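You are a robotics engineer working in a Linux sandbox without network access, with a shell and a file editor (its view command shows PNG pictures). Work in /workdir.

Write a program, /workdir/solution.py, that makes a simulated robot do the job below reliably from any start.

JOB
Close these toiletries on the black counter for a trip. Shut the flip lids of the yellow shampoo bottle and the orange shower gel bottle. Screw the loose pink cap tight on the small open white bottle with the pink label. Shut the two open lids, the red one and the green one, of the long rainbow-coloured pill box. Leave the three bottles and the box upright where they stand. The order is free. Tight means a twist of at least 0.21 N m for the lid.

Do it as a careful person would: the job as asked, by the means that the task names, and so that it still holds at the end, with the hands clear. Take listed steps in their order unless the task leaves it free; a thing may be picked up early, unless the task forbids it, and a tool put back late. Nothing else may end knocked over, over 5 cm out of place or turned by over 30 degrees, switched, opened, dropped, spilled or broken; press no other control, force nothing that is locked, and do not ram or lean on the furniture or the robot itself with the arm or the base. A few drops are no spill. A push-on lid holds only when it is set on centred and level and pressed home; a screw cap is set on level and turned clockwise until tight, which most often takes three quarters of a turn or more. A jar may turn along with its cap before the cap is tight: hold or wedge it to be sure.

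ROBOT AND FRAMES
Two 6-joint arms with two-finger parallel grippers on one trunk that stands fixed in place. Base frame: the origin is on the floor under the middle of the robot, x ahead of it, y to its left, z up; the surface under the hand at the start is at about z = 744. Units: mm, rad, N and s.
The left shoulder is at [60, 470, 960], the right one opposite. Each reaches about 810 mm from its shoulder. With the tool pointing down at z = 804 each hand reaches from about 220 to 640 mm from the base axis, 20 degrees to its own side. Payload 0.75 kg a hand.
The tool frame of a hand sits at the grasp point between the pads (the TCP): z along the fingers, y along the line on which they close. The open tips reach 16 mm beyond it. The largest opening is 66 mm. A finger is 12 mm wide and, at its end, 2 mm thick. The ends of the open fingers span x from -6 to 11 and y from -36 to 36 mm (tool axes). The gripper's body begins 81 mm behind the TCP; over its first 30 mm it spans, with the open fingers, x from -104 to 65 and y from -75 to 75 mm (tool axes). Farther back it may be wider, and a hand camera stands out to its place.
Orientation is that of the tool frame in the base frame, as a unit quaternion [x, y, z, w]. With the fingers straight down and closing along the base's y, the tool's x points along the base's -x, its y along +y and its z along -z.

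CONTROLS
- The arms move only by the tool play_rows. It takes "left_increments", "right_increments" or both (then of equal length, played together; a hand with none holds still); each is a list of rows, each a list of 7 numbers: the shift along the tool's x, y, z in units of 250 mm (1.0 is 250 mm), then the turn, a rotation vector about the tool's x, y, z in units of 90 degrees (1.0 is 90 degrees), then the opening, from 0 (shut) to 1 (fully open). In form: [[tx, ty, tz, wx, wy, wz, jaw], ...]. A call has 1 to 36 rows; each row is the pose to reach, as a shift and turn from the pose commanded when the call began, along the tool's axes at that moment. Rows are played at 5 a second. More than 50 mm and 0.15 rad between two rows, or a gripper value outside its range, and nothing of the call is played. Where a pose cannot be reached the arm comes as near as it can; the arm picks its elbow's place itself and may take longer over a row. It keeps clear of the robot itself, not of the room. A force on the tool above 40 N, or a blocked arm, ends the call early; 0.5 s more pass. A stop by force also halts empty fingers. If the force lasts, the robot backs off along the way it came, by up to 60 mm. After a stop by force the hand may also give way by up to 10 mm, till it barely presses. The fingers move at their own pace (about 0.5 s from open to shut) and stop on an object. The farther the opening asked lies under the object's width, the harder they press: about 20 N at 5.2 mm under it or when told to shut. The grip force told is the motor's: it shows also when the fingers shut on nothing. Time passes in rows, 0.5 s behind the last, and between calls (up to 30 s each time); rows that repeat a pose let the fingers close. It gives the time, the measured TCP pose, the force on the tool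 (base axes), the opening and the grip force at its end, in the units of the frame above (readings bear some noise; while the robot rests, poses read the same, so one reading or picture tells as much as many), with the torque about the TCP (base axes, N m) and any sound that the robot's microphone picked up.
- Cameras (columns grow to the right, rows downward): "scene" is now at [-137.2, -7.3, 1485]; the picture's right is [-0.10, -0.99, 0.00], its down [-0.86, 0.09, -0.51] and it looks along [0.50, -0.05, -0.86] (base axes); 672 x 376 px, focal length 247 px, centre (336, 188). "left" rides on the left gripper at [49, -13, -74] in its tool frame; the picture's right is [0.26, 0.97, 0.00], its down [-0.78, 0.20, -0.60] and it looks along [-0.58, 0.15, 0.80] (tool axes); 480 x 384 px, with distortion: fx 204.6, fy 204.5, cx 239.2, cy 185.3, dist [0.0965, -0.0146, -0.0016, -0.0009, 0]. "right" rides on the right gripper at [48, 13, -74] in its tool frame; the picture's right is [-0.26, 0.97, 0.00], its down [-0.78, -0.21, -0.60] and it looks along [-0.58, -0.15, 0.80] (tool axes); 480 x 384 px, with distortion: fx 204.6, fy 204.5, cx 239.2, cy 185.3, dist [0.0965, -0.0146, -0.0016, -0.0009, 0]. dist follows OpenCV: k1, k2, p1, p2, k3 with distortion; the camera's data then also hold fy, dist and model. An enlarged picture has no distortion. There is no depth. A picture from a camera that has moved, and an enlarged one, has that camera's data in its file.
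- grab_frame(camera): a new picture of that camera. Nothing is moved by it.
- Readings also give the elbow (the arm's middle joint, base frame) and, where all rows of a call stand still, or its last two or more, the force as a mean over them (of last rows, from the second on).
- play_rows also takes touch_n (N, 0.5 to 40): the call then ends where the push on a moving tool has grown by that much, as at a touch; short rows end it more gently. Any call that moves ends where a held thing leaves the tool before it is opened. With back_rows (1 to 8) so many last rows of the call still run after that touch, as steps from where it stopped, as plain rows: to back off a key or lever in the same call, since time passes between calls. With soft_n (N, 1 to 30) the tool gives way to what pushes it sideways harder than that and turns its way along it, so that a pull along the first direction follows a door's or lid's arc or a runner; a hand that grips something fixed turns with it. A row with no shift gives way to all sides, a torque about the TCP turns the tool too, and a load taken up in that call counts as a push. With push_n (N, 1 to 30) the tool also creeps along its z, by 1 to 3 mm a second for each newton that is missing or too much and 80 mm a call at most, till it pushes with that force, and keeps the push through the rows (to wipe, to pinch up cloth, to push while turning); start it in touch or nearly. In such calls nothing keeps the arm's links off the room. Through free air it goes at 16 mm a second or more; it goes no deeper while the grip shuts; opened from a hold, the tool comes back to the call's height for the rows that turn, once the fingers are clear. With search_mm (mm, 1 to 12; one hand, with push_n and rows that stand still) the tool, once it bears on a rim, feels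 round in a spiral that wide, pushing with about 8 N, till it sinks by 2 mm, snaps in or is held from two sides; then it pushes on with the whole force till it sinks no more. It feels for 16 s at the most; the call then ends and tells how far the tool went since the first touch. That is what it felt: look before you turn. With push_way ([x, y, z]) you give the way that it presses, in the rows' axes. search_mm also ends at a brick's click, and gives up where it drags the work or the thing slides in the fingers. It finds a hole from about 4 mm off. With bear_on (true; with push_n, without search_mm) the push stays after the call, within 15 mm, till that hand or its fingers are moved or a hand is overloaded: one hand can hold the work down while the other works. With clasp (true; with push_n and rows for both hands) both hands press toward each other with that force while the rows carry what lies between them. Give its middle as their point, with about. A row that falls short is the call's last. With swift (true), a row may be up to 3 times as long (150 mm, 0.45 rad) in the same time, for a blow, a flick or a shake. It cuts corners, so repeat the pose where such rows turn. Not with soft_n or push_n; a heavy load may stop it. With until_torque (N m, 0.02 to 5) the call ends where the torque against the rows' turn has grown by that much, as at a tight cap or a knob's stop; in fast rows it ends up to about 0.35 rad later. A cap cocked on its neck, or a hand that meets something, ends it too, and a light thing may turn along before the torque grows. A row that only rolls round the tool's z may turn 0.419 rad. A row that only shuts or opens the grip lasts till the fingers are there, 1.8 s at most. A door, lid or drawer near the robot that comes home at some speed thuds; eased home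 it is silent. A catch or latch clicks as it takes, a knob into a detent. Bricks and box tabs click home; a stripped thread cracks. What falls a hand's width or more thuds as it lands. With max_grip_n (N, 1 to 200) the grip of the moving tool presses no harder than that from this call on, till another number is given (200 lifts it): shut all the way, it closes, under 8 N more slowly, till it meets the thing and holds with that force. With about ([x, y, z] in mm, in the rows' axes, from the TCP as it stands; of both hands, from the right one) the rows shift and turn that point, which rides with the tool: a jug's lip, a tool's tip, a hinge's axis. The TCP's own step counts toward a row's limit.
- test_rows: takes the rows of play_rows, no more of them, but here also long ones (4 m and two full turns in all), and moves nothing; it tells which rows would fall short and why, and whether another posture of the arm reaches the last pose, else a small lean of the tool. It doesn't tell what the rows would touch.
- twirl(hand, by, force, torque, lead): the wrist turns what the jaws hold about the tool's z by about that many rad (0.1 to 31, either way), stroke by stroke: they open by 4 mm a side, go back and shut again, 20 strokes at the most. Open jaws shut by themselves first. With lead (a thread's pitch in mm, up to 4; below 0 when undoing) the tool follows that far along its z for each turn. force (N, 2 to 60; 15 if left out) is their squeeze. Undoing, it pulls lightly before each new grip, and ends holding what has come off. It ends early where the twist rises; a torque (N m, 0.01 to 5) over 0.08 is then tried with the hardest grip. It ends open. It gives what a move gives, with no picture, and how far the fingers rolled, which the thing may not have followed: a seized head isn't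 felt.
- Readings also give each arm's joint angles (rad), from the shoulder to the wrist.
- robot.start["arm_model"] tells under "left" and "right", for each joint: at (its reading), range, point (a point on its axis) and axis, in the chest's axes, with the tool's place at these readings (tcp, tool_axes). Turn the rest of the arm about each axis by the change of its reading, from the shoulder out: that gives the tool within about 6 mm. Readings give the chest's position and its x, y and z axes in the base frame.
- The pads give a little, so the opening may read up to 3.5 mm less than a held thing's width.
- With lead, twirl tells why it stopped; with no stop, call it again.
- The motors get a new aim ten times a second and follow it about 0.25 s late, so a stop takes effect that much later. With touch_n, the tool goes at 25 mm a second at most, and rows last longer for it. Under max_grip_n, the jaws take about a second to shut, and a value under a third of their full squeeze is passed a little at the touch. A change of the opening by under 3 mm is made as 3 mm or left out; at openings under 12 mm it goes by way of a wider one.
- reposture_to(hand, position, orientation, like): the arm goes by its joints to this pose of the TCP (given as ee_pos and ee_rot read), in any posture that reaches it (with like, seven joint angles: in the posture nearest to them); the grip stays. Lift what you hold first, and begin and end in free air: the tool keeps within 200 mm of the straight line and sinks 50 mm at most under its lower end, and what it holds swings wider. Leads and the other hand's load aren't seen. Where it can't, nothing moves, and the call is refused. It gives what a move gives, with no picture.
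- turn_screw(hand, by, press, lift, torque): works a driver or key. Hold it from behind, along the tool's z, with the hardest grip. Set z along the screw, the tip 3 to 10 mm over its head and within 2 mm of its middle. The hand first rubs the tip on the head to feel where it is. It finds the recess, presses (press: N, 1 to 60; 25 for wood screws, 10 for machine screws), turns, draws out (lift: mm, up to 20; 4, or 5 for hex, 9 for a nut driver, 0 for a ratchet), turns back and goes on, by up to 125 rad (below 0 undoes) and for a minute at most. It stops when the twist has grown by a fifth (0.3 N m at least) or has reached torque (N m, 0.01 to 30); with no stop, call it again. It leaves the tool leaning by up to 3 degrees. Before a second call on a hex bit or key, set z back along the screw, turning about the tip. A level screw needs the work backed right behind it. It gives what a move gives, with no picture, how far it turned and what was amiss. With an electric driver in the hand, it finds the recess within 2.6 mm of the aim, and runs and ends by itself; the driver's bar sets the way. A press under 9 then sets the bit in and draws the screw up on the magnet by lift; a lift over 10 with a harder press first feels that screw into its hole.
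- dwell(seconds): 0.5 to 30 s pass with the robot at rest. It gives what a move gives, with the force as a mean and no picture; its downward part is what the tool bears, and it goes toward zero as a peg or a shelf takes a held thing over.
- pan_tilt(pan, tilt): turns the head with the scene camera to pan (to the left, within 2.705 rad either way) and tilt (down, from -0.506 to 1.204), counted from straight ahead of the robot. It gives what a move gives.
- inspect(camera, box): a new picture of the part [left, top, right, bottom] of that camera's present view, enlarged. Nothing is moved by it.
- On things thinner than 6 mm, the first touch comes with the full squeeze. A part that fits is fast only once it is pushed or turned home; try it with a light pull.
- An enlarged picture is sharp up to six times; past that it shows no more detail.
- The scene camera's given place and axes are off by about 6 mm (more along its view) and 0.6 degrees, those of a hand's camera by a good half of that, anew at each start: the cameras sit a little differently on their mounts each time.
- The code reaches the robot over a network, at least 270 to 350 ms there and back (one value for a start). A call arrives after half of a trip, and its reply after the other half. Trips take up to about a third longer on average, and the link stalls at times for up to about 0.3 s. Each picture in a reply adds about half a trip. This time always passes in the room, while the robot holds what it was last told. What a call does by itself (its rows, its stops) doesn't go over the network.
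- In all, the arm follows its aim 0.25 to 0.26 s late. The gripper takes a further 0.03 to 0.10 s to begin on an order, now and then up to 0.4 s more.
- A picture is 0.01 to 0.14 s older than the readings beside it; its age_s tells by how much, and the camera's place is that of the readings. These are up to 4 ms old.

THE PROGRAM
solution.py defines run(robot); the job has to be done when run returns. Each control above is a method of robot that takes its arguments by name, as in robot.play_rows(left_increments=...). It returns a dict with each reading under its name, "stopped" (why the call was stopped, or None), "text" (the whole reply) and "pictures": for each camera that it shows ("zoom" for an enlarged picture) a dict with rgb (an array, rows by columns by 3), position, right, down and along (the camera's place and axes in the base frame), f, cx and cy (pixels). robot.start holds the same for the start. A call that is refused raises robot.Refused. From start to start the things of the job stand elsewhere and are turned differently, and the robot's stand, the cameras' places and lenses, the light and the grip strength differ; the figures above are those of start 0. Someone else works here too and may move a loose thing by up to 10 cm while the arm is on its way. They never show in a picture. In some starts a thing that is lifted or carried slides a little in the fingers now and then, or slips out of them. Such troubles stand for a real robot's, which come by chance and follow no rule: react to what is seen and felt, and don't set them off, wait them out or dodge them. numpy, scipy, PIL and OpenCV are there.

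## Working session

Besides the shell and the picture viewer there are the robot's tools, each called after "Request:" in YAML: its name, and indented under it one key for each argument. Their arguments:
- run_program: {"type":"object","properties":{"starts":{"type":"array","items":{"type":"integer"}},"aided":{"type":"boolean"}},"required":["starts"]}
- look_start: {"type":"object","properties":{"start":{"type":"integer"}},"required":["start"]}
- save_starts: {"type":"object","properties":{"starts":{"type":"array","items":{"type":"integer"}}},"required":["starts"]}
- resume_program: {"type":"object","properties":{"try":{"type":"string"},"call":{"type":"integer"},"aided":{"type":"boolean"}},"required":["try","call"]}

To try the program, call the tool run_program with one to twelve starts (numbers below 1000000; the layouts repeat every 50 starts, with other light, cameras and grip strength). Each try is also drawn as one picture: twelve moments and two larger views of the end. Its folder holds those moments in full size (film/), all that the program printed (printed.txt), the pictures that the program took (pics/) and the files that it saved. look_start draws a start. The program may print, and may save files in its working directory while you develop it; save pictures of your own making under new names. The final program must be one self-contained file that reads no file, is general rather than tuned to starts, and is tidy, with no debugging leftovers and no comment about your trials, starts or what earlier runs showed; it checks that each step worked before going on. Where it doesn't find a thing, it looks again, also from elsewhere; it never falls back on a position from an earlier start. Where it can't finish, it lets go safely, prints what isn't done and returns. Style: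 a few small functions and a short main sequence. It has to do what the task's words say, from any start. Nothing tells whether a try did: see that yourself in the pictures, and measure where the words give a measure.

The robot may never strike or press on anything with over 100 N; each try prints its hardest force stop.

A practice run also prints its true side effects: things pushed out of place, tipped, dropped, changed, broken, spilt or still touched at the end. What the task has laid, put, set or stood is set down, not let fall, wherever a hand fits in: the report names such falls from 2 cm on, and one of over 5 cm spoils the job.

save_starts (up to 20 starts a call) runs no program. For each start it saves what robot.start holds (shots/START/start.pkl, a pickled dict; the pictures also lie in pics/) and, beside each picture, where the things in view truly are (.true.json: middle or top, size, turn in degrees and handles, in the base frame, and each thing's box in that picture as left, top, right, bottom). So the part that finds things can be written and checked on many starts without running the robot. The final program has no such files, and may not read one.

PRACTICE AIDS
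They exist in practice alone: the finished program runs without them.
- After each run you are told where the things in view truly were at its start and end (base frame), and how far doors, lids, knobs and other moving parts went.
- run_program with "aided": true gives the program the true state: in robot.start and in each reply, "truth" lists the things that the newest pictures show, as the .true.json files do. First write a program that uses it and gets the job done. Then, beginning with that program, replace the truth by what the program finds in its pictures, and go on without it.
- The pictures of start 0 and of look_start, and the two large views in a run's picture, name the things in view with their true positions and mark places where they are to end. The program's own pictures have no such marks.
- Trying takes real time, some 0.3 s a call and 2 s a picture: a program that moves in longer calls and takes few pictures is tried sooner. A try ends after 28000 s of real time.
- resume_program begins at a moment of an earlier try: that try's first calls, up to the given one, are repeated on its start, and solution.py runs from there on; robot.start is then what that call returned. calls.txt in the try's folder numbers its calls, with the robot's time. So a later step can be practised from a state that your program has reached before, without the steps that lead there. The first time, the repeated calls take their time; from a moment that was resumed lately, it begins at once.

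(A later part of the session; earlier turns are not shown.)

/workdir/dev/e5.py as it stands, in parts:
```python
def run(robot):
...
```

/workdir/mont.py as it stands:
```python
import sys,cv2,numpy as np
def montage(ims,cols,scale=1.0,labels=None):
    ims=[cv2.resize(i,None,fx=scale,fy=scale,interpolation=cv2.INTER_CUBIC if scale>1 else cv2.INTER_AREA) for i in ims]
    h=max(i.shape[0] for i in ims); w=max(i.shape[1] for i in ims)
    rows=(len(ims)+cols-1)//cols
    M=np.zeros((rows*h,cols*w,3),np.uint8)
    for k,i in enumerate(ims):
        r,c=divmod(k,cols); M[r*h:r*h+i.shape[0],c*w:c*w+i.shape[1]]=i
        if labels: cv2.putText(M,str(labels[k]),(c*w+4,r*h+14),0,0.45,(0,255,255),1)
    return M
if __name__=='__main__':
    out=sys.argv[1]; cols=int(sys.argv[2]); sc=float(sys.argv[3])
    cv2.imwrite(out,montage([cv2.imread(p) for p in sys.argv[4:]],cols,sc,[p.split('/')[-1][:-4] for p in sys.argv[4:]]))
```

Request:
run_program:
  starts: [0,1,2,4,6,7]
  aided: true

```text
start 0: the program ran to its end; ended at 203 s after 114 calls; force stops 0; side effects: none; picture: runs/007_start0/film.png
truly, at the start (base frame, mm): junior shampoo bottle flip lid middle [460.0, 290.0, 958.0], turned to 50.0 degrees (shut 0.0, open 150.0); shower gel bottle flip lid middle [440.0, -170.0, 938.0], turned to 50.0 degrees (shut 0.0, open 150.0); polish remover bottle middle [408.0, -47.0, 810.0], turned 97.0 degrees; flip middle [292.0, -178.0, 789.0], turned to 80.0 degrees (shut 0.0, open 125.0); flip middle [279.0, -101.0, 789.0], turned to 80.0 degrees (shut 0.0, open 125.0); lid middle [340.0, 90.0, 753.0], turned -90.0 degrees; flip middle [285.0, -21.0, 768.0], turned to -0.0 degrees (shut 0.0, open 125.0); shower gel bottle middle [430.0,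 -170.0, 832.0], turned -90.0 degrees; flip middle [290.0, -47.0, 768.0], turned to -0.0 degrees (shut 0.0, open 125.0); flip middle [302.0, -124.0, 768.0], turned to -0.0 degrees (shut 0.0, open 125.0); flip middle [306.0, -149.0, 768.0], turned to -0.0 degrees (shut 0.0, open 125.0); flip middle [294.0, -72.0, 768.0], turned to -0.0 degrees (shut 0.0, open 125.0); pill box middle [297.0, -98.0, 755.0], turned 99.0 degrees; junior shampoo bottle middle [450.0, 290.0, 841.0], turned -90.0 degrees; tumbler middle [590.0, 60.0, 790.0], turned -90.0 degrees
truly, at the end (base frame, mm): junior shampoo bottle flip lid middle [450.0, 290.0, 944.0], turned to -0.0 degrees (shut 0.0, open 150.0); shower gel bottle flip lid middle [430.0, -170.0, 924.0], turned to -0.0 degrees (shut 0.0, open 150.0); polish remover bottle middle [408.0, -47.0, 810.0], turned 97.0 degrees; flip middle [319.0, -163.0, 768.0], turned to -0.0 degrees (shut 0.0, open 125.0); flip middle [306.0, -86.0, 768.0], turned to -0.0 degrees (shut 0.0, open 125.0); spare pump head middle [572.0, 449.0, 895.0], slid to -0.0 (shut 0.0, open 11.0); spare pump middle [580.0, 450.0, 813.0], turned -82.0 degrees; junior shampoo bottle middle [450.0, 290.0, 841.0], turned -90.0 degrees; clear spare bottle middle [580.0, 450.0, 805.0], turned -82.0 degrees; blue refill cap middle [690.0, 350.0, 910.0], turned -98.0 degrees; shower gel bottle middle [430.0, -170.0, 832.0], turned -90.0 degrees
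truly, parts that move: junior shampoo bottle flip lid turns from 0 (shut) to 150 (open) degrees: 50 at the start, -0 to 50 on the way, -0 at the end; shower gel bottle flip lid turns from 0 (shut) to 150 (open) degrees: 50 at the start, -0 to 50 on the way, -0 at the end; flip turns from 0 (shut) to 125 (open) degrees: 80 at the start, -0 to 80 on the way, -0 at the end; flip turns from 0 (shut) to 125 (open) degrees: 80 at the start, 80 to 80 on the way, 80 at the end; flip turns from 0 (shut) to 125 (open) degrees: -0 at the start, -0 to -0 on the way, -0 at the end; flip turns from 0 (shut) to 125 (open) degrees: -0 at the start, -0 to -0 on the way, -0 at the end; flip turns from 0 (shut) to 125 (open) degrees: -0 at the start, -0 to -0 on the way, -0 at the end; flip turns from 0 (shut) to 125 (open) degrees: -0 at the start, -0 to -0 on the way, -0 at the end

start 1: the program ran to its end; ended at 203 s after 114 calls; force stops 0; side effects: none; picture: runs/007_start1/film.png
truly, at the start (base frame, mm): junior shampoo bottle flip lid middle [460.0, 240.0, 958.0], turned to 50.0 degrees (shut 0.0, open 150.0); shower gel bottle flip lid middle [440.0, -220.0, 938.0], turned to 50.0 degrees (shut 0.0, open 150.0); polish remover bottle middle [491.0, 8.0, 810.0], turned 117.0 degrees; flip middle [400.0, -29.0, 789.0], turned to 80.0 degrees (shut 0.0, open 125.0); flip middle [338.0, -75.0, 789.0], turned to 80.0 degrees (shut 0.0, open 125.0); junior shampoo bottle middle [450.0, 240.0, 841.0], turned -90.0 degrees; flip middle [264.0, -107.0, 768.0], turned to -0.0 degrees (shut 0.0, open 125.0); flip middle [285.0, -91.0, 768.0], turned to -0.0 degrees (shut 0.0, open 125.0); flip middle [306.0, -76.0, 768.0], turned to -0.0 degrees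 (shut 0.0, open 125.0); shower gel bottle middle [430.0, -220.0, 832.0], turned -90.0 degrees; flip middle [347.0, -45.0, 768.0], turned to -0.0 degrees (shut 0.0, open 125.0); flip middle [368.0, -29.0, 768.0], turned to -0.0 degrees (shut 0.0, open 125.0); pill box middle [327.0, -61.0, 755.0], turned -143.0 degrees; lid middle [340.0, 40.0, 753.0], turned -90.0 degrees; spare pump head middle [572.0, 399.0, 895.0], slid to -0.0 (shut 0.0, open 11.0); spare pump middle [580.0, 400.0, 813.0], turned -82.0 degrees
truly, at the end (base frame, mm): junior shampoo bottle flip lid middle [450.0, 240.0, 944.0], turned to -0.0 degrees (shut 0.0, open 150.0); shower gel bottle flip lid middle [430.0, -220.0, 924.0], turned to -0.0 degrees (shut 0.0, open 150.0); polish remover bottle middle [491.0, 8.0, 810.0], turned 117.0 degrees; flip middle [394.0, -5.0, 768.0], turned to -0.0 degrees (shut 0.0, open 125.0); flip middle [331.0, -51.0, 768.0], turned to -0.0 degrees (shut 0.0, open 125.0); spare pump head middle [572.0, 399.0, 895.0], slid to -0.0 (shut 0.0, open 11.0); spare pump middle [580.0, 400.0, 813.0], turned -82.0 degrees; junior shampoo bottle middle [450.0, 240.0, 841.0], turned -90.0 degrees; shower gel bottle middle [430.0, -220.0, 832.0], turned -90.0 degrees; clear spare bottle middle [580.0, 400.0, 805.0], turned -82.0 degrees
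truly, parts that move: junior shampoo bottle flip lid turns from 0 (shut) to 150 (open) degrees: 50 at the start, -0 to 50 on the way, -0 at the end; shower gel bottle flip lid turns from 0 (shut) to 150 (open) degrees: 50 at the start, -0 to 50 on the way, -0 at the end; flip turns from 0 (shut) to 125 (open) degrees: 80 at the start, -0 to 80 on the way, -0 at the end; flip turns from 0 (shut) to 125 (open) degrees: 80 at the start, 80 to 80 on the way, 80 at the end; flip turns from 0 (shut) to 125 (open) degrees: -0 at the start, -0 to -0 on the way, -0 at the end; flip turns from 0 (shut) to 125 (open) degrees: -0 at the start, -0 to -0 on the way, -0 at the end; flip turns from 0 (shut) to 125 (open) degrees: -0 at the start, -0 to -0 on the way, -0 at the end; flip turns from 0 (shut) to 125 (open) degrees: -0 at the start, -0 to -0 on the way, -0 at the end

start 2: the program ran to its end; ended at 202 s after 115 calls; force stops 0; side effects: none; picture: runs/007_start2/film.png
truly, at the start (base frame, mm): junior shampoo bottle flip lid middle [410.0, 290.0, 958.0], turned to 50.0 degrees (shut 0.0, open 150.0); shower gel bottle flip lid middle [390.0, -170.0, 938.0], turned to 50.0 degrees (shut 0.0, open 150.0); polish remover bottle middle [408.0, 74.0, 810.0], turned 125.0 degrees; flip middle [274.0, 5.0, 789.0], turned to 80.0 degrees (shut 0.0, open 125.0); flip middle [343.0, -32.0, 789.0], turned to 80.0 degrees (shut 0.0, open 125.0); shower gel bottle middle [380.0, -170.0, 832.0], turned -90.0 degrees; flip middle [311.0, -36.0, 768.0], turned to -0.0 degrees (shut 0.0, open 125.0); flip middle [288.0, -24.0, 768.0], turned to -0.0 degrees (shut 0.0, open 125.0); flip middle [356.0, -61.0, 768.0], turned to -0.0 degrees (shut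 0.0, open 125.0); flip middle [379.0, -74.0, 768.0], turned to -0.0 degrees (shut 0.0, open 125.0); pill box middle [334.0, -48.0, 755.0], turned -29.0 degrees; flip middle [402.0, -86.0, 768.0], turned to -0.0 degrees (shut 0.0, open 125.0); junior shampoo bottle middle [400.0, 290.0, 841.0], turned -90.0 degrees; lid middle [290.0, 90.0, 753.0], turned -90.0 degrees; sponge middle [530.0, -140.0, 760.0]; tumbler middle [540.0, 60.0, 790.0], turned -90.0 degrees
truly, at the end (base frame, mm): junior shampoo bottle flip lid middle [399.0, 290.0, 944.0], turned to -0.0 degrees (shut 0.0, open 150.0); shower gel bottle flip lid middle [380.0, -170.0, 924.0], turned to -0.0 degrees (shut 0.0, open 150.0); polish remover bottle middle [408.0, 74.0, 810.0], turned 125.0 degrees; flip middle [268.0, -12.0, 768.0], turned to -0.0 degrees (shut 0.0, open 125.0); flip middle [336.0, -50.0, 768.0], turned to -0.0 degrees (shut 0.0, open 125.0); spare pump head middle [522.0, 449.0, 895.0], slid to -0.0 (shut 0.0, open 11.0); spare pump middle [530.0, 450.0, 813.0], turned -82.0 degrees; junior shampoo bottle middle [400.0, 290.0, 841.0], turned -90.0 degrees; clear spare bottle middle [530.0, 450.0, 805.0], turned -82.0 degrees; blue refill cap middle [640.0, 350.0, 910.0], turned -98.0 degrees; face cloth middle [561.0, -516.0, 747.0], its own corners [[400.0, -363.0, 747.0], [408.0, -665.0, 747.0], [712.0, -663.0, 747.0], [704.0, -361.0, 747.0]], 100% lying open; shower gel bottle middle [380.0, -170.0, 832.0], turned -90.0 degrees
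truly, parts that move: junior shampoo bottle flip lid turns from 0 (shut) to 150 (open) degrees: 50 at the start, -0 to 50 on the way, -0 at the end; shower gel bottle flip lid turns from 0 (shut) to 150 (open) degrees: 50 at the start, -0 to 50 on the way, -0 at the end; flip turns from 0 (shut) to 125 (open) degrees: 80 at the start, -0 to 80 on the way, -0 at the end; flip turns from 0 (shut) to 125 (open) degrees: 80 at the start, 80 to 80 on the way, 80 at the end; flip turns from 0 (shut) to 125 (open) degrees: -0 at the start, -0 to -0 on the way, -0 at the end; flip turns from 0 (shut) to 125 (open) degrees: -0 at the start, -0 to -0 on the way, -0 at the end; flip turns from 0 (shut) to 125 (open) degrees: -0 at the start, -0 to -0 on the way, -0 at the end; flip turns from 0 (shut) to 125 (open) degrees: -0 at the start, -0 to -0 on the way, -0 at the end

start 4: the program ran to its end; ended at 190 s after 114 calls; force stops 0; side effects: none; picture: runs/007_start4/film.png
truly, at the start (base frame, mm): junior shampoo bottle flip lid middle [510.0, 240.0, 958.0], turned to 50.0 degrees (shut 0.0, open 150.0); shower gel bottle flip lid middle [490.0, -220.0, 938.0], turned to 50.0 degrees (shut 0.0, open 150.0); polish remover bottle middle [496.0, -65.0, 810.0], turned -94.0 degrees; flip middle [392.0, -117.0, 789.0], turned to 80.0 degrees (shut 0.0, open 125.0); flip middle [401.0, -195.0, 789.0], turned to 80.0 degrees (shut 0.0, open 125.0); shower gel bottle middle [480.0, -220.0, 832.0], turned -90.0 degrees; flip middle [376.0, -145.0, 768.0], turned to -0.0 degrees (shut 0.0, open 125.0); flip middle [379.0, -171.0, 768.0], turned to -0.0 degrees (shut 0.0, open 125.0); flip middle [385.0, -223.0, 768.0], turned to -0.0 degrees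 (shut 0.0, open 125.0); flip middle [388.0, -249.0, 768.0], turned to -0.0 degrees (shut 0.0, open 125.0); pill box middle [383.0, -197.0, 755.0], turned -83.0 degrees; flip middle [391.0, -275.0, 768.0], turned to -0.0 degrees (shut 0.0, open 125.0); lid middle [390.0, 40.0, 753.0], turned -90.0 degrees; spare pump head middle [622.0, 399.0, 895.0], slid to -0.0 (shut 0.0, open 11.0); spare pump middle [630.0, 400.0, 813.0], turned -82.0 degrees; sponge middle [630.0, -190.0, 760.0]
truly, at the end (base frame, mm): junior shampoo bottle flip lid middle [500.0, 240.0, 944.0], turned to -0.0 degrees (shut 0.0, open 150.0); shower gel bottle flip lid middle [480.0, -220.0, 924.0], turned to -0.0 degrees (shut 0.0, open 150.0); polish remover bottle middle [496.0, -65.0, 810.0], turned -94.0 degrees; flip middle [376.0, -116.0, 768.0], turned to -0.0 degrees (shut 0.0, open 125.0); flip middle [385.0, -194.0, 768.0], turned to -0.0 degrees (shut 0.0, open 125.0); spare pump head middle [622.0, 399.0, 895.0], slid to -0.0 (shut 0.0, open 11.0); flip middle [394.0, -271.0, 768.0], turned to -0.0 degrees (shut 0.0, open 125.0); spare pump middle [630.0, 400.0, 813.0], turned -82.0 degrees; junior shampoo bottle middle [500.0, 240.0, 841.0], turned -90.0 degrees; shower gel bottle middle [480.0, -220.0, 832.0], turned -90.0 degrees; flip middle [391.0, -245.0, 768.0], turned to -0.0 degrees (shut 0.0, open 125.0); flip middle [388.0, -219.0, 768.0], turned to -0.0 degrees (shut 0.0, open 125.0)
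truly, parts that move: junior shampoo bottle flip lid turns from 0 (shut) to 150 (open) degrees: 50 at the start, -0 to 50 on the way, -0 at the end; shower gel bottle flip lid turns from 0 (shut) to 150 (open) degrees: 50 at the start, -0 to 50 on the way, -0 at the end; flip turns from 0 (shut) to 125 (open) degrees: 80 at the start, -0 to 80 on the way, -0 at the end; flip turns from 0 (shut) to 125 (open) degrees: 80 at the start, 80 to 80 on the way, 80 at the end; flip turns from 0 (shut) to 125 (open) degrees: -0 at the start, -0 to -0 on the way, -0 at the end; flip turns from 0 (shut) to 125 (open) degrees: -0 at the start, -0 to -0 on the way, -0 at the end; flip turns from 0 (shut) to 125 (open) degrees: -0 at the start, -0 to -0 on the way, -0 at the end; flip turns from 0 (shut) to 125 (open) degrees: -0 at the start, -0 to -0 on the way, -0 at the end

start 6: the program ran to its end; ended at 188 s after 114 calls; force stops 0; side effects: none; picture: runs/007_start6/film.png
truly, at the start (base frame, mm): junior shampoo bottle flip lid middle [460.0, 240.0, 958.0], turned to 50.0 degrees (shut 0.0, open 150.0); shower gel bottle flip lid middle [440.0, -220.0, 938.0], turned to 50.0 degrees (shut 0.0, open 150.0); polish remover bottle middle [513.0, 23.0, 810.0], turned 93.0 degrees; flip middle [374.0, -155.0, 789.0], turned to 80.0 degrees (shut 0.0, open 125.0); flip middle [328.0, -219.0, 789.0], turned to 80.0 degrees (shut 0.0, open 125.0); shower gel bottle middle [430.0, -220.0, 832.0], turned -90.0 degrees; flip middle [329.0, -186.0, 768.0], turned to -0.0 degrees (shut 0.0, open 125.0); flip middle [344.0, -165.0, 768.0], turned to -0.0 degrees (shut 0.0, open 125.0); flip middle [298.0, -228.0, 768.0], turned to -0.0 degrees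 (shut 0.0, open 125.0); lid middle [340.0, 40.0, 753.0], turned -90.0 degrees; flip middle [283.0, -250.0, 768.0], turned to -0.0 degrees (shut 0.0, open 125.0); pill box middle [314.0, -208.0, 755.0], turned -126.0 degrees; flip middle [267.0, -271.0, 768.0], turned to -0.0 degrees (shut 0.0, open 125.0); junior shampoo bottle middle [450.0, 240.0, 841.0], turned -90.0 degrees; sponge middle [580.0, -190.0, 760.0]; tumbler middle [590.0, 10.0, 790.0], turned -90.0 degrees
truly, at the end (base frame, mm): junior shampoo bottle flip lid middle [450.0, 240.0, 944.0], turned to -0.0 degrees (shut 0.0, open 150.0); shower gel bottle flip lid middle [430.0, -220.0, 924.0], turned to -0.0 degrees (shut 0.0, open 150.0); polish remover bottle middle [513.0, 23.0, 810.0], turned 93.0 degrees; flip middle [356.0, -135.0, 768.0], turned to -0.0 degrees (shut 0.0, open 125.0); flip middle [312.0, -200.0, 768.0], turned to -0.0 degrees (shut 0.0, open 125.0); spare pump head middle [572.0, 399.0, 895.0], slid to -0.0 (shut 0.0, open 11.0); spare pump middle [580.0, 400.0, 813.0], turned -82.0 degrees; junior shampoo bottle middle [450.0, 240.0, 841.0], turned -90.0 degrees; shower gel bottle middle [430.0, -220.0, 832.0], turned -90.0 degrees; flip middle [268.0, -264.0, 768.0], turned to -0.0 degrees (shut 0.0, open 125.0); clear spare bottle middle [580.0, 400.0, 805.0], turned -82.0 degrees; flip middle [282.0, -243.0, 768.0], turned to -0.0 degrees (shut 0.0, open 125.0); flip middle [297.0, -221.0, 768.0], turned to -0.0 degrees (shut 0.0, open 125.0)
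truly, parts that move: junior shampoo bottle flip lid turns from 0 (shut) to 150 (open) degrees: 50 at the start, -0 to 50 on the way, -0 at the end; shower gel bottle flip lid turns from 0 (shut) to 150 (open) degrees: 50 at the start, -0 to 50 on the way, -0 at the end; flip turns from 0 (shut) to 125 (open) degrees: 80 at the start, 77.7 to 80 on the way, 77.7 at the end; flip turns from 0 (shut) to 125 (open) degrees: 80 at the start, 80 to 80 on the way, 80 at the end; flip turns from 0 (shut) to 125 (open) degrees: -0 at the start, -0 to -0 on the way, -0 at the end; flip turns from 0 (shut) to 125 (open) degrees: -0 at the start, -0 to -0 on the way, -0 at the end; flip turns from 0 (shut) to 125 (open) degrees: -0 at the start, -0 to -0 on the way, -0 at the end; flip turns from 0 (shut) to 125 (open) degrees: -0 at the start, -0 to -0 on the way, -0 at the end

start 7: the program crashed; ended at 70 s after 38 calls; force stops 0; side effects: none; picture: runs/007_start7/film.png
truly, at the start (base frame, mm): junior shampoo bottle flip lid middle [510.0, 340.0, 958.0], turned to 50.0 degrees (shut 0.0, open 150.0); shower gel bottle flip lid middle [490.0, -120.0, 938.0], turned to 50.0 degrees (shut 0.0, open 150.0); polish remover bottle middle [423.0, 77.0, 810.0], turned 3.0 degrees; flip middle [404.0, -197.0, 789.0], turned to 80.0 degrees (shut 0.0, open 125.0); flip middle [380.0, -123.0, 789.0], turned to 80.0 degrees (shut 0.0, open 125.0); shower gel bottle middle [480.0, -120.0, 832.0], turned -90.0 degrees; flip middle [406.0, -141.0, 768.0], turned to -0.0 degrees (shut 0.0, open 125.0); flip middle [414.0, -166.0, 768.0], turned to -0.0 degrees (shut 0.0, open 125.0); flip middle [390.0, -92.0, 768.0], turned to -0.0 degrees (shut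 0.0, open 125.0); flip middle [382.0, -67.0, 768.0], turned to -0.0 degrees (shut 0.0, open 125.0); flip middle [374.0, -43.0, 768.0], turned to -0.0 degrees (shut 0.0, open 125.0); pill box middle [397.0, -117.0, 755.0], turned 108.0 degrees; spare pump head middle [622.0, 499.0, 895.0], slid to -0.0 (shut 0.0, open 11.0); spare pump middle [630.0, 500.0, 813.0], turned -82.0 degrees
truly, at the end (base frame, mm): junior shampoo bottle flip lid middle [510.0, 340.0, 958.0], turned to 50.0 degrees (shut 0.0, open 150.0); shower gel bottle flip lid middle [490.0, -120.0, 938.0], turned to 50.0 degrees (shut 0.0, open 150.0); polish remover bottle middle [423.0, 77.0, 810.0], turned 3.0 degrees; flip middle [404.0, -197.0, 789.0], turned to 80.0 degrees (shut 0.0, open 125.0); flip middle [380.0, -123.0, 789.0], turned to 80.0 degrees (shut 0.0, open 125.0); junior shampoo bottle middle [500.0, 340.0, 841.0], turned -90.0 degrees; spare pump head middle [622.0, 499.0, 895.0], slid to -0.0 (shut 0.0, open 11.0); spare pump middle [630.0, 500.0, 813.0], turned -82.0 degrees; clear spare bottle middle [630.0, 500.0, 805.0], turned -82.0 degrees
truly, parts that move: junior shampoo bottle flip lid turns from 0 (shut) to 150 (open) degrees: 50 at the start, 50 to 50 on the way, 50 at the end; shower gel bottle flip lid turns from 0 (shut) to 150 (open) degrees: 50 at the start, 50 to 50 on the way, 50 at the end; flip turns from 0 (shut) to 125 (open) degrees: 80 at the start, 80 to 80 on the way, 80 at the end; flip turns from 0 (shut) to 125 (open) degrees: 80 at the start, 80 to 80 on the way, 80 at the end; flip turns from 0 (shut) to 125 (open) degrees: -0 at the start, -0 to -0 on the way, -0 at the end; flip turns from 0 (shut) to 125 (open) degrees: -0 at the start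, -0 to -0 on the way, -0 at the end; flip turns from 0 (shut) to 125 (open) degrees: -0 at the start, -0 to -0 on the way, -0 at the end; flip turns from 0 (shut) to 125 (open) degrees: -0 at the start, -0 to -0 on the way, -0 at the end
Traceback (most recent call last):
  File "solution.py", line 747, in run
    rig=Rig(robot); rig.calibrate(); survey(rig)
                                     ~~~~~~^^^^^
  File "solution.py", line 616, in survey
    raise Trouble(f"the {thing.name} is not in sight")
<run_path>.Trouble: the pill box is not in sight
```

```bash
cd /workdir && cut -c1-210 runs/007_start6/log.txt | sed -n 15,120p; tail -3 runs/007_start7/log.txt; python3 mont.py tmp/m.png 2 1 runs/007_start6/v_1*survey_pill_box.png runs/007_start7/v_*pill_box.png runs/007_start6/v_*confirm_pill_box*.png
```

```text
#30 50.8 repos r [ 377.7  -60.2 1052.8]  tilt 38.2 F [-15.  -10.6  -7.5] Mz -0.17 w 66.0   
#32 54.9 repos r [ 331.9 -130.  1042.6]  tilt 2.2 F [-2.3 -3.8 -8.6] Mz -0.03 w 66.0   
   look right predicted err [ 0.5  0.5 -0.7] [ 0.  -0.1  0.2] after [ 0.3  0.2 -0.4] mount [-0.5  4.3 -2.8]
#34 58.3 repos r [ 325.7 -506.6 1093.4]  tilt 2.6 F [13.8 -2.3  7.4] Mz -0.02 w 66.0   
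    036_survey_shampoo_bottle [444.1 242. ] [-2.8 64.2] 0.52
    037_survey_shower_gel_bottle [ 428.2 -216.7] [ 1.2 49.7] 0.64
    038_survey_pill_box [ 312.3 -205.3] [-35.2  80.7  80.1] 0.61
    039_survey_white_bottle [509.2  26. ] [0.] 0.52
    040_survey_pink_cap [336.3  41.7] [0.] 0.71
   plan left z [0.21, -0.13, -0.97] x [-0.83, 0.5, -0.25] strain 0.28 q [0.5, 0.2, 1.5, -0.0, 1.1, -0.1] 0.3s
#41 72.7 repos l [ 445.4  256.6 1049.5]  tilt 13.0 F [-12.7   7.1  -5.3] Mz 0.03 w 66.0   
#42 73.7 play_1 l [ 456.1  250.1 1049.2] err [0.3 0.3 1.3] 0.3 tilt 14.5 F [-12.6   7.1  -4.3] Mz 0.05 w 66.0   
   look left predicted err [-0.2 -0.1 -0.2] [ 0.   0.1 -0. ] after [-0.1 -0.  -0.1] mount [ 2.1 -1.8 -2.1]
    044_confirm_shampoo_bottle_h [444.2 242. ] [ 0.3 45.6] 0.31
    044_confirm_shampoo_bottle [444.3 242. ] [-2.7 64.1] 0.46
#45 76.8 play_2 l [ 457.4  248.9 1049.8]  tilt 14.7 F [-10.7   6.9  -4.1] Mz -0.03 w 0.0   
#46 78.2 play_3 l [467.4 241.5 995.1] err [-0.2 -1.2  0.5] 0.3 tilt 14.5 F [ 2.2 -0.6  5.4] Mz 0.01 w 0.0   
#47 82.0 play_15 l [433.4 244.9 965.3] err [ 1.1  0.5 -0.9] 0.4 tilt 13.9 F [15.5 -8.7  2.7] Mz 0.03 w 0.0  heard: click 
#48 84.4 play_8 l [435.1 244.6 964.6]  tilt 15.9 F [ 9.5 -5.6 11.4] Mz 0.03 w 0.0 {'push_n': 5}  
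#49 86.2 play_5 l [ 422.2  251.8 1002.7] err [  0.1  -0.5 -14.7] 0.4 tilt 16.2 F [ 0.9 -1.8 -8.2] Mz 0.03 w 0.0   
#50 87.6 play_3 l [ 422.   253.  1057.2] err [-0.1  0.7 -0.6] 0.2 tilt 16.0 F [ 2.2 -2.3 -8.2] Mz 0.03 w 0.0   
#51 89.4 repos l [ 321.1  506.1 1090.8]  tilt 3.9 F [12.7  1.1  5.7] Mz 0.03 w 0.0   
   TRUTH junior shampoo bottle flip lid [460.0, 240.0, 958.0] -> [450.0, 240.0, 944.0]  -0.0
    053_survey_shampoo_bottle [443.7 241.8] [-3.6 -1.7] 0.53
    054_survey_shower_gel_bottle [ 428.2 -216.8] [ 1.1 49.8] 0.64
    055_survey_pill_box [ 312.2 -205.3] [-35.3  80.6  80.1] 0.62
    056_survey_white_bottle [509.2  26. ] [0.] 0.52
    057_survey_pink_cap [336.3  41.7] [0.] 0.71
   plan right z [0.2, 0.14, -0.97] x [-0.79, -0.56, -0.25] strain 0.33 q [0.5, 0.2, 1.6, 0.0, 1.1, -0.0] 0.3s
#58 94.5 repos r [ 428.3 -231.5 1050.2]  tilt 12.9 F [-14.4  -8.4  -6.4] Mz 0.02 w 66.0   
#59 95.5 play_1 r [ 432.  -224.7 1028.8] err [1.3 1.9 1.7] 0.3 tilt 14.3 F [ 2.4 -0.1  6.3] Mz 0.04 w 66.0   
   look right predicted err [0.  0.7 1.2] [ 0.2 -0.1 -0.2] after [0.  0.4 0.9] mount [-0.3  4.3 -3.1]
    061_confirm_shower_gel_bottle_h [ 427.3 -216.5] [ 0.8 47.6] 0.58
    061_confirm_shower_gel_bottle [ 428.2 -216.7] [ 1.2 49.6] 0.65
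#62 98.6 play_2 r [ 432.  -223.6 1025.8]  tilt 14.4 F [0.6 0.  3.5] Mz 0.02 w 0.0   
#63 100.0 play_3 r [ 439.7 -218.   975. ] err [-1.3  0.4  1.2] 0.4 tilt 14.6 F [1.9 2.3 6.4] Mz 0.0 w 0.0   
#64 103.9 play_15 r [ 417.3 -218.8  945.9] err [ 1.2  0.1 -0.2] 0.6 tilt 14.9 F [10.1  6.1 -1.5] Mz 0.02 w 0.0  heard: click 
#65 106.3 play_8 r [ 418.7 -218.1  946.3]  tilt 16.4 F [10.3  5.9 11.9] Mz 0.04 w 0.0 {'push_n': 5}  
#66 108.1 play_5 r [ 404.9 -226.2  983.9] err [ -1.1   0.6 -15.2] 0.5 tilt 16.0 F [-0.2 -0.7 -9.5] Mz 0.05 w 0.0   
#67 109.5 play_3 r [ 406.3 -226.1 1057.7] err [ 0.3  0.7 -0.6] 0.3 tilt 16.2 F [ -0.3   0.4 -10. ] Mz 0.0 w 0.0   
#68 111.2 repos r [ 327.4 -507.8 1092.4]  tilt 2.5 F [14.  -0.9  6.1] Mz -0.03 w 0.0   
   TRUTH shower gel bottle flip lid [440.0, -220.0, 938.0] -> [430.0, -220.0, 924.0]  -0.0
    070_survey_shampoo_bottle [443.8 241.8] [-3.2 -2.7] 0.54
    071_survey_shower_gel_bottle [ 428.1 -216.6] [ 2.  -1.4] 0.54
    072_survey_pill_box [ 312.2 -205.3] [-35.3  80.6  80.2] 0.62
    073_survey_white_bottle [509.2  26. ] [0.] 0.52
    074_survey_pink_cap [336.3  41.7] [0.] 0.71
   plan right z [0.47, 0.07, -0.88] x [-0.87, -0.14, -0.48] strain 1.91 q [0.9, 0.4, 2.0, -0.7, 0.5, 1.4] 1.8s
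#75 118.2 repos r [ 348.3 -169.7 1063.6]  tilt 27.5 F [ -7.9 -12.   -6. ] Mz -0.1 w 0.0   
#76 120.6 play_8 r [ 351.6 -162.6  867.7] err [1.9 2.6 2.6] 0.2 tilt 28.8 F [1.3 2.6 6.3] Mz -0.16 w 66.0   
   look right predicted err [0.4 0.7 0.9] [-0.1 -0.1 -0. ] after [0.1 0.2 0.3] mount [-0.2  4.3 -3.7]
    078_confirm_pill_box_h [ 312.5 -205.2] [-35.6  82.   82.6] 0.14
    078_confirm_pill_box [ 312.3 -205.3] [-35.2  82.2  81.5] 0.76
#79 123.8 play_2 r [ 351.  -163.2  864.4]  tilt 28.7 F [-1.1 -1.6  3.3] Mz 0.11 w 0.0   
#80 125.2 play_3 r [ 374.3 -161.9  815.6] err [-1.6 -0.6 -1.2] 0.1 tilt 28.7 F [ -9.6 -10.1   6.3] Mz -0.18 w 0.0   
#81 130.0 play_20 r [ 343.7 -138.3  787.4] err [ 1.  -0.5  2.6] 0.2 tilt 28.7 F [-3.2 -5.9  9.7] Mz -0.18 w 0.0   
#82 132.4 play_8 r [ 344.1 -138.4  786.8]  tilt 28.8 F [-3.3 -4.5 11. ] Mz -0.21 w 0.0 {'push_n': 5}  
#83 134.8 play_8 r [ 344.9 -137.8  787.3]  tilt 29.1 F [-4.4 -4.9 13.6] Mz -0.13 w 0.0 {'push_n': 10}  
#84 137.2 play_8 r [ 345.9 -136.5  786.9]  tilt 29.5 F [-5.7 -7.6 19.9] Mz -0.2 w 0.0 {'push_n': 16}  
#85 139.5 play_8 r [ 347.7 -134.4  786.6]  tilt 30.2 F [-11.1 -12.7  30.3] Mz -0.27 w 0.0 {'push_n': 24}  
#86 141.3 play_5 r [ 320.  -137.9  814.8] err [ -0.5   1.5 -19.4] 0.5 tilt 30.0 F [ 7.  11.  -9.7] Mz 0.19 w 0.0   
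#87 144.3 play_11 r [ 317.5 -140.9 1070.8] err [-3.1 -1.5 -1.9] 0.3 tilt 30.1 F [-0.7 -0.4 -9.1] Mz 0.07 w 0.0   
#88 146.7 repos r [ 327.4 -509.4 1092.5]  tilt 2.8 F [15.  -1.   6.3] Mz -0.04 w 0.0   
    090_survey_shampoo_bottle [443.8 241.8] [-3.2 -2.5] 0.54
    091_survey_shower_gel_bottle [ 428.1 -216.5] [ 0.8 -4.1] 0.55
    092_survey_pill_box [ 310.8 -199.7] [-34.   -2.1  80.1] 0.65
    093_survey_white_bottle [509.2  26. ] [0.] 0.52
    094_survey_pink_cap [336.3  41.7] [0.] 0.71
   plan right z [0.24, 0.04, -0.97] x [-0.77, 0.61, -0.17] strain 0.23 q [0.8, 0.3, 2.1, -0.3, 0.6, 1.7] 1.0s
#95 157.0 repos r [ 317.9 -223.2 1050.7]  tilt 13.3 F [ -8.1 -10.   -6.4] Mz -0.02 w 0.0   
#96 159.4 play_8 r [ 319.5 -218.4  873.6] err [0.  1.5 2. ] 0.2 tilt 14.2 F [2.3 0.7 7. ] Mz -0.05 w 66.0   
   TRUTH pill box [314.0, -208.0, 755.0] -> [312.0, -202.0, 755.0] -124.0 
   look right predicted err [ 0.3 -0.   0.8] [-0.  -0.1 -0. ] after [ 0.2 -0.   0.5] mount [-0.2  4.2 -3.8]
    098_confirm_pill_box_h [ 311.3 -200.4] [-34.1   2.   80.6] 0.62
    098_confirm_pill_box [ 310.9 -199.8] [-33.8  -1.6  80.9] 0.86
#99 162.6 play_2 r [ 319.2 -219.   871.4]  tilt 14.4 F [-3.  -3.5  2.5] Mz 0.06 w 0.0   
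#100 164.0 play_3 r [ 334.3 -218.2  818.7] err [0.8 0.4 0.4] 0.4 tilt 14.7 F [0.6 2.3 6.3] Mz -0.08 w 0.0   
#101 168.8 play_20 r [ 300.3 -197.2  785.6] err [ 0.2 -1.1 -0.7] 0.2 tilt 14.3 F [3.1 2.2 6.7] Mz -0.13 w 0.0   
#102 171.2 play_8 r [ 300.6 -197.2  785.3]  tilt 14.6 F [0.6 0.6 9.4] Mz -0.09 w 0.0 {'push_n': 5}  
#103 173.5 play_8 r [ 300.6 -196.6  785.4]  tilt 14.7 F [-1.1 -2.6 14.4] Mz -0.11 w 0.0 {'push_n': 10}  
#104 175.9 play_8 r [ 300.8 -196.9  785.2]  tilt 14.8 F [-1.8 -4.3 16.7] Mz 0.06 w 0.0 {'push_n': 16}  
#105 178.4 play_8 r [ 302.  -195.6  784.6]  tilt 15.3 F [-6.6 -9.7 28.7] Mz -0.05 w 0.0 {'push_n': 24}  
#106 180.2 play_5 r [ 286.9 -198.7  827.3] err [ -0.8  -0.2 -10.4] 0.2 tilt 15.3 F [ 9.1 10.4 -6.9] Mz 0.1 w 0.0   
#107 183.0 play_10 r [ 285.5 -200.2 1055.2] err [-2.2 -1.6 -2. ] 0.3 tilt 15.5 F [ 0.5  1.2 -8.4] Mz 0.02 w 0.0   
#108 185.2 repos r [ 326.2 -508.7 1091.6]  tilt 2.5 F [10.6 -0.6  2.7] Mz -0.02 w 0.0   
    110_survey_shampoo_bottle [443.8 241.8] [-3.4 -1.5] 0.54
    111_survey_shower_gel_bottle [ 428.1 -216.5] [ 0.8 -1.6] 0.55
    112_survey_pill_box [ 310.7 -197.7] [-34.   -1.6  -6.8] 0.66
    113_survey_white_bottle [509.2  26. ] [0.] 0.52
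    114_survey_pink_cap [336.3  41.7] [0.] 0.71
    036_survey_shampoo_bottle [520.3 337.7] [ 2.4 54.1] 0.49
    037_survey_shower_gel_bottle [ 491.8 -131.3] [168.4 100.3] 0.31
    038_survey_pill_box [684.9 428.6] [ 89.4 -27.5 -15.6] 0.06
```

View /workdir/tmp/m.png

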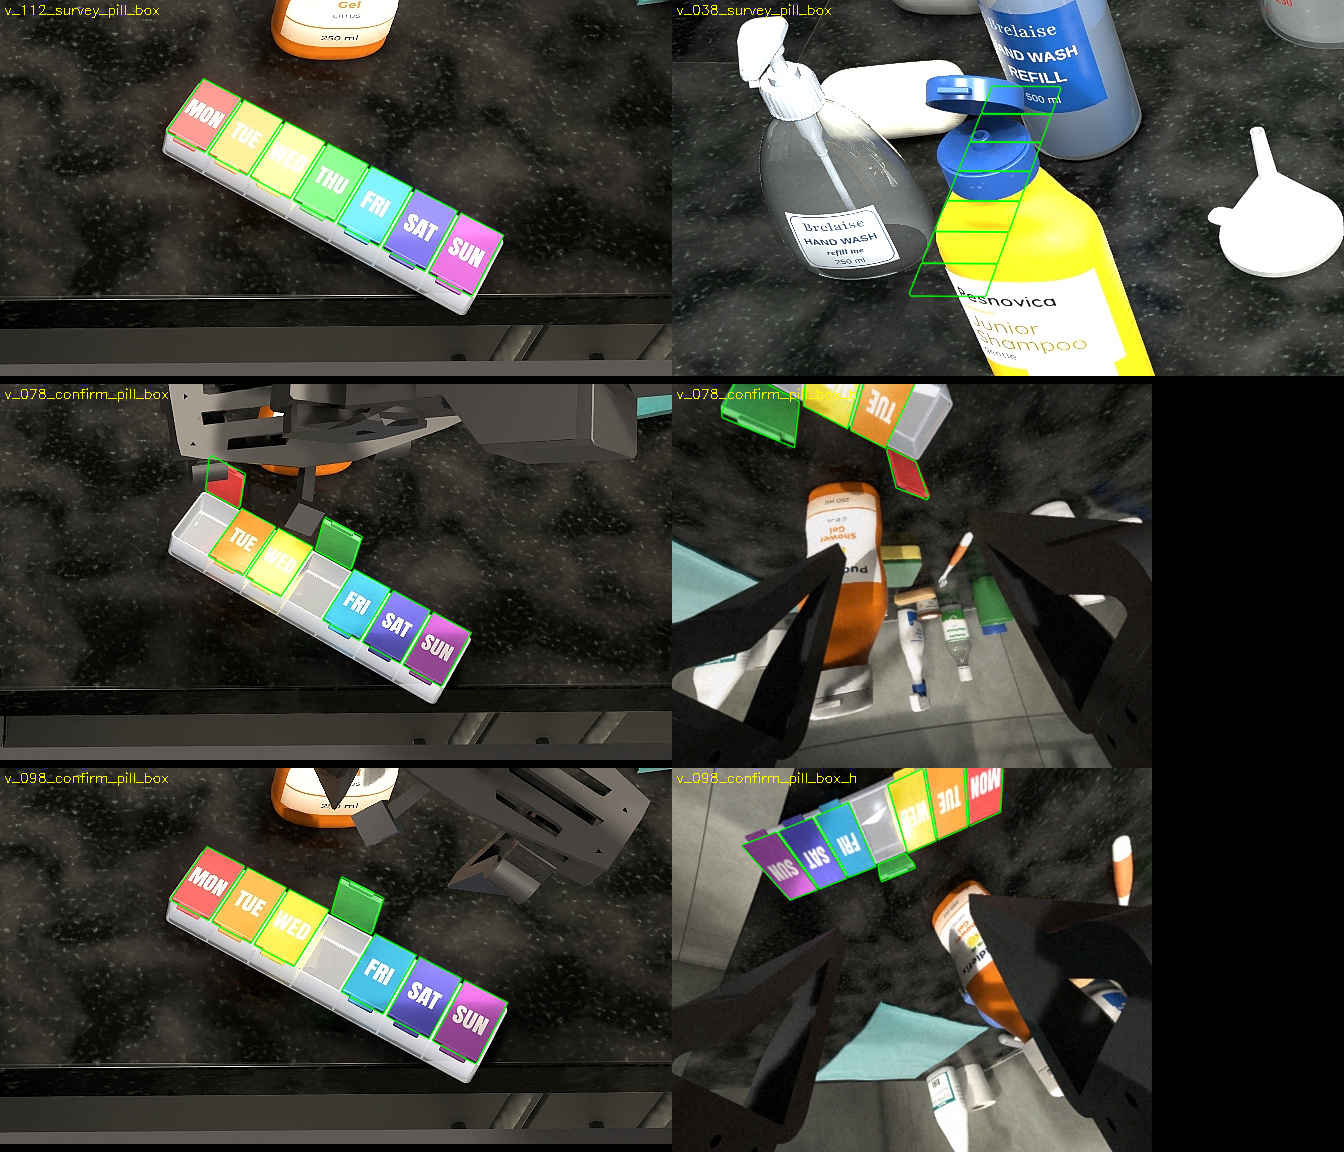

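```bash
cd /workdir && ls runs/007_start7/pics | tail -12; python3 - <<'E'
import glob,cv2,numpy as np
from mont import montage
fs=[sorted(glob.glob(f'runs/007_start{k}/pics/035_*.png'))[0] for k in (7,0,1,2,4,6)]
print(fs)
import subprocess
subprocess.run(['python3','mont.py','tmp/m.png','2','1']+fs)
E
```

```text
038_right.json
038_right.png
041_right.json
041_right.png
043_zoom.json
043_zoom.png
044_zoom.json
044_zoom.png
046_zoom.json
046_zoom.png
047_zoom.json
047_zoom.pngTraceback (most recent call last):
  File "<stdin>", line 3, in <module>
IndexError: list index out of range
```

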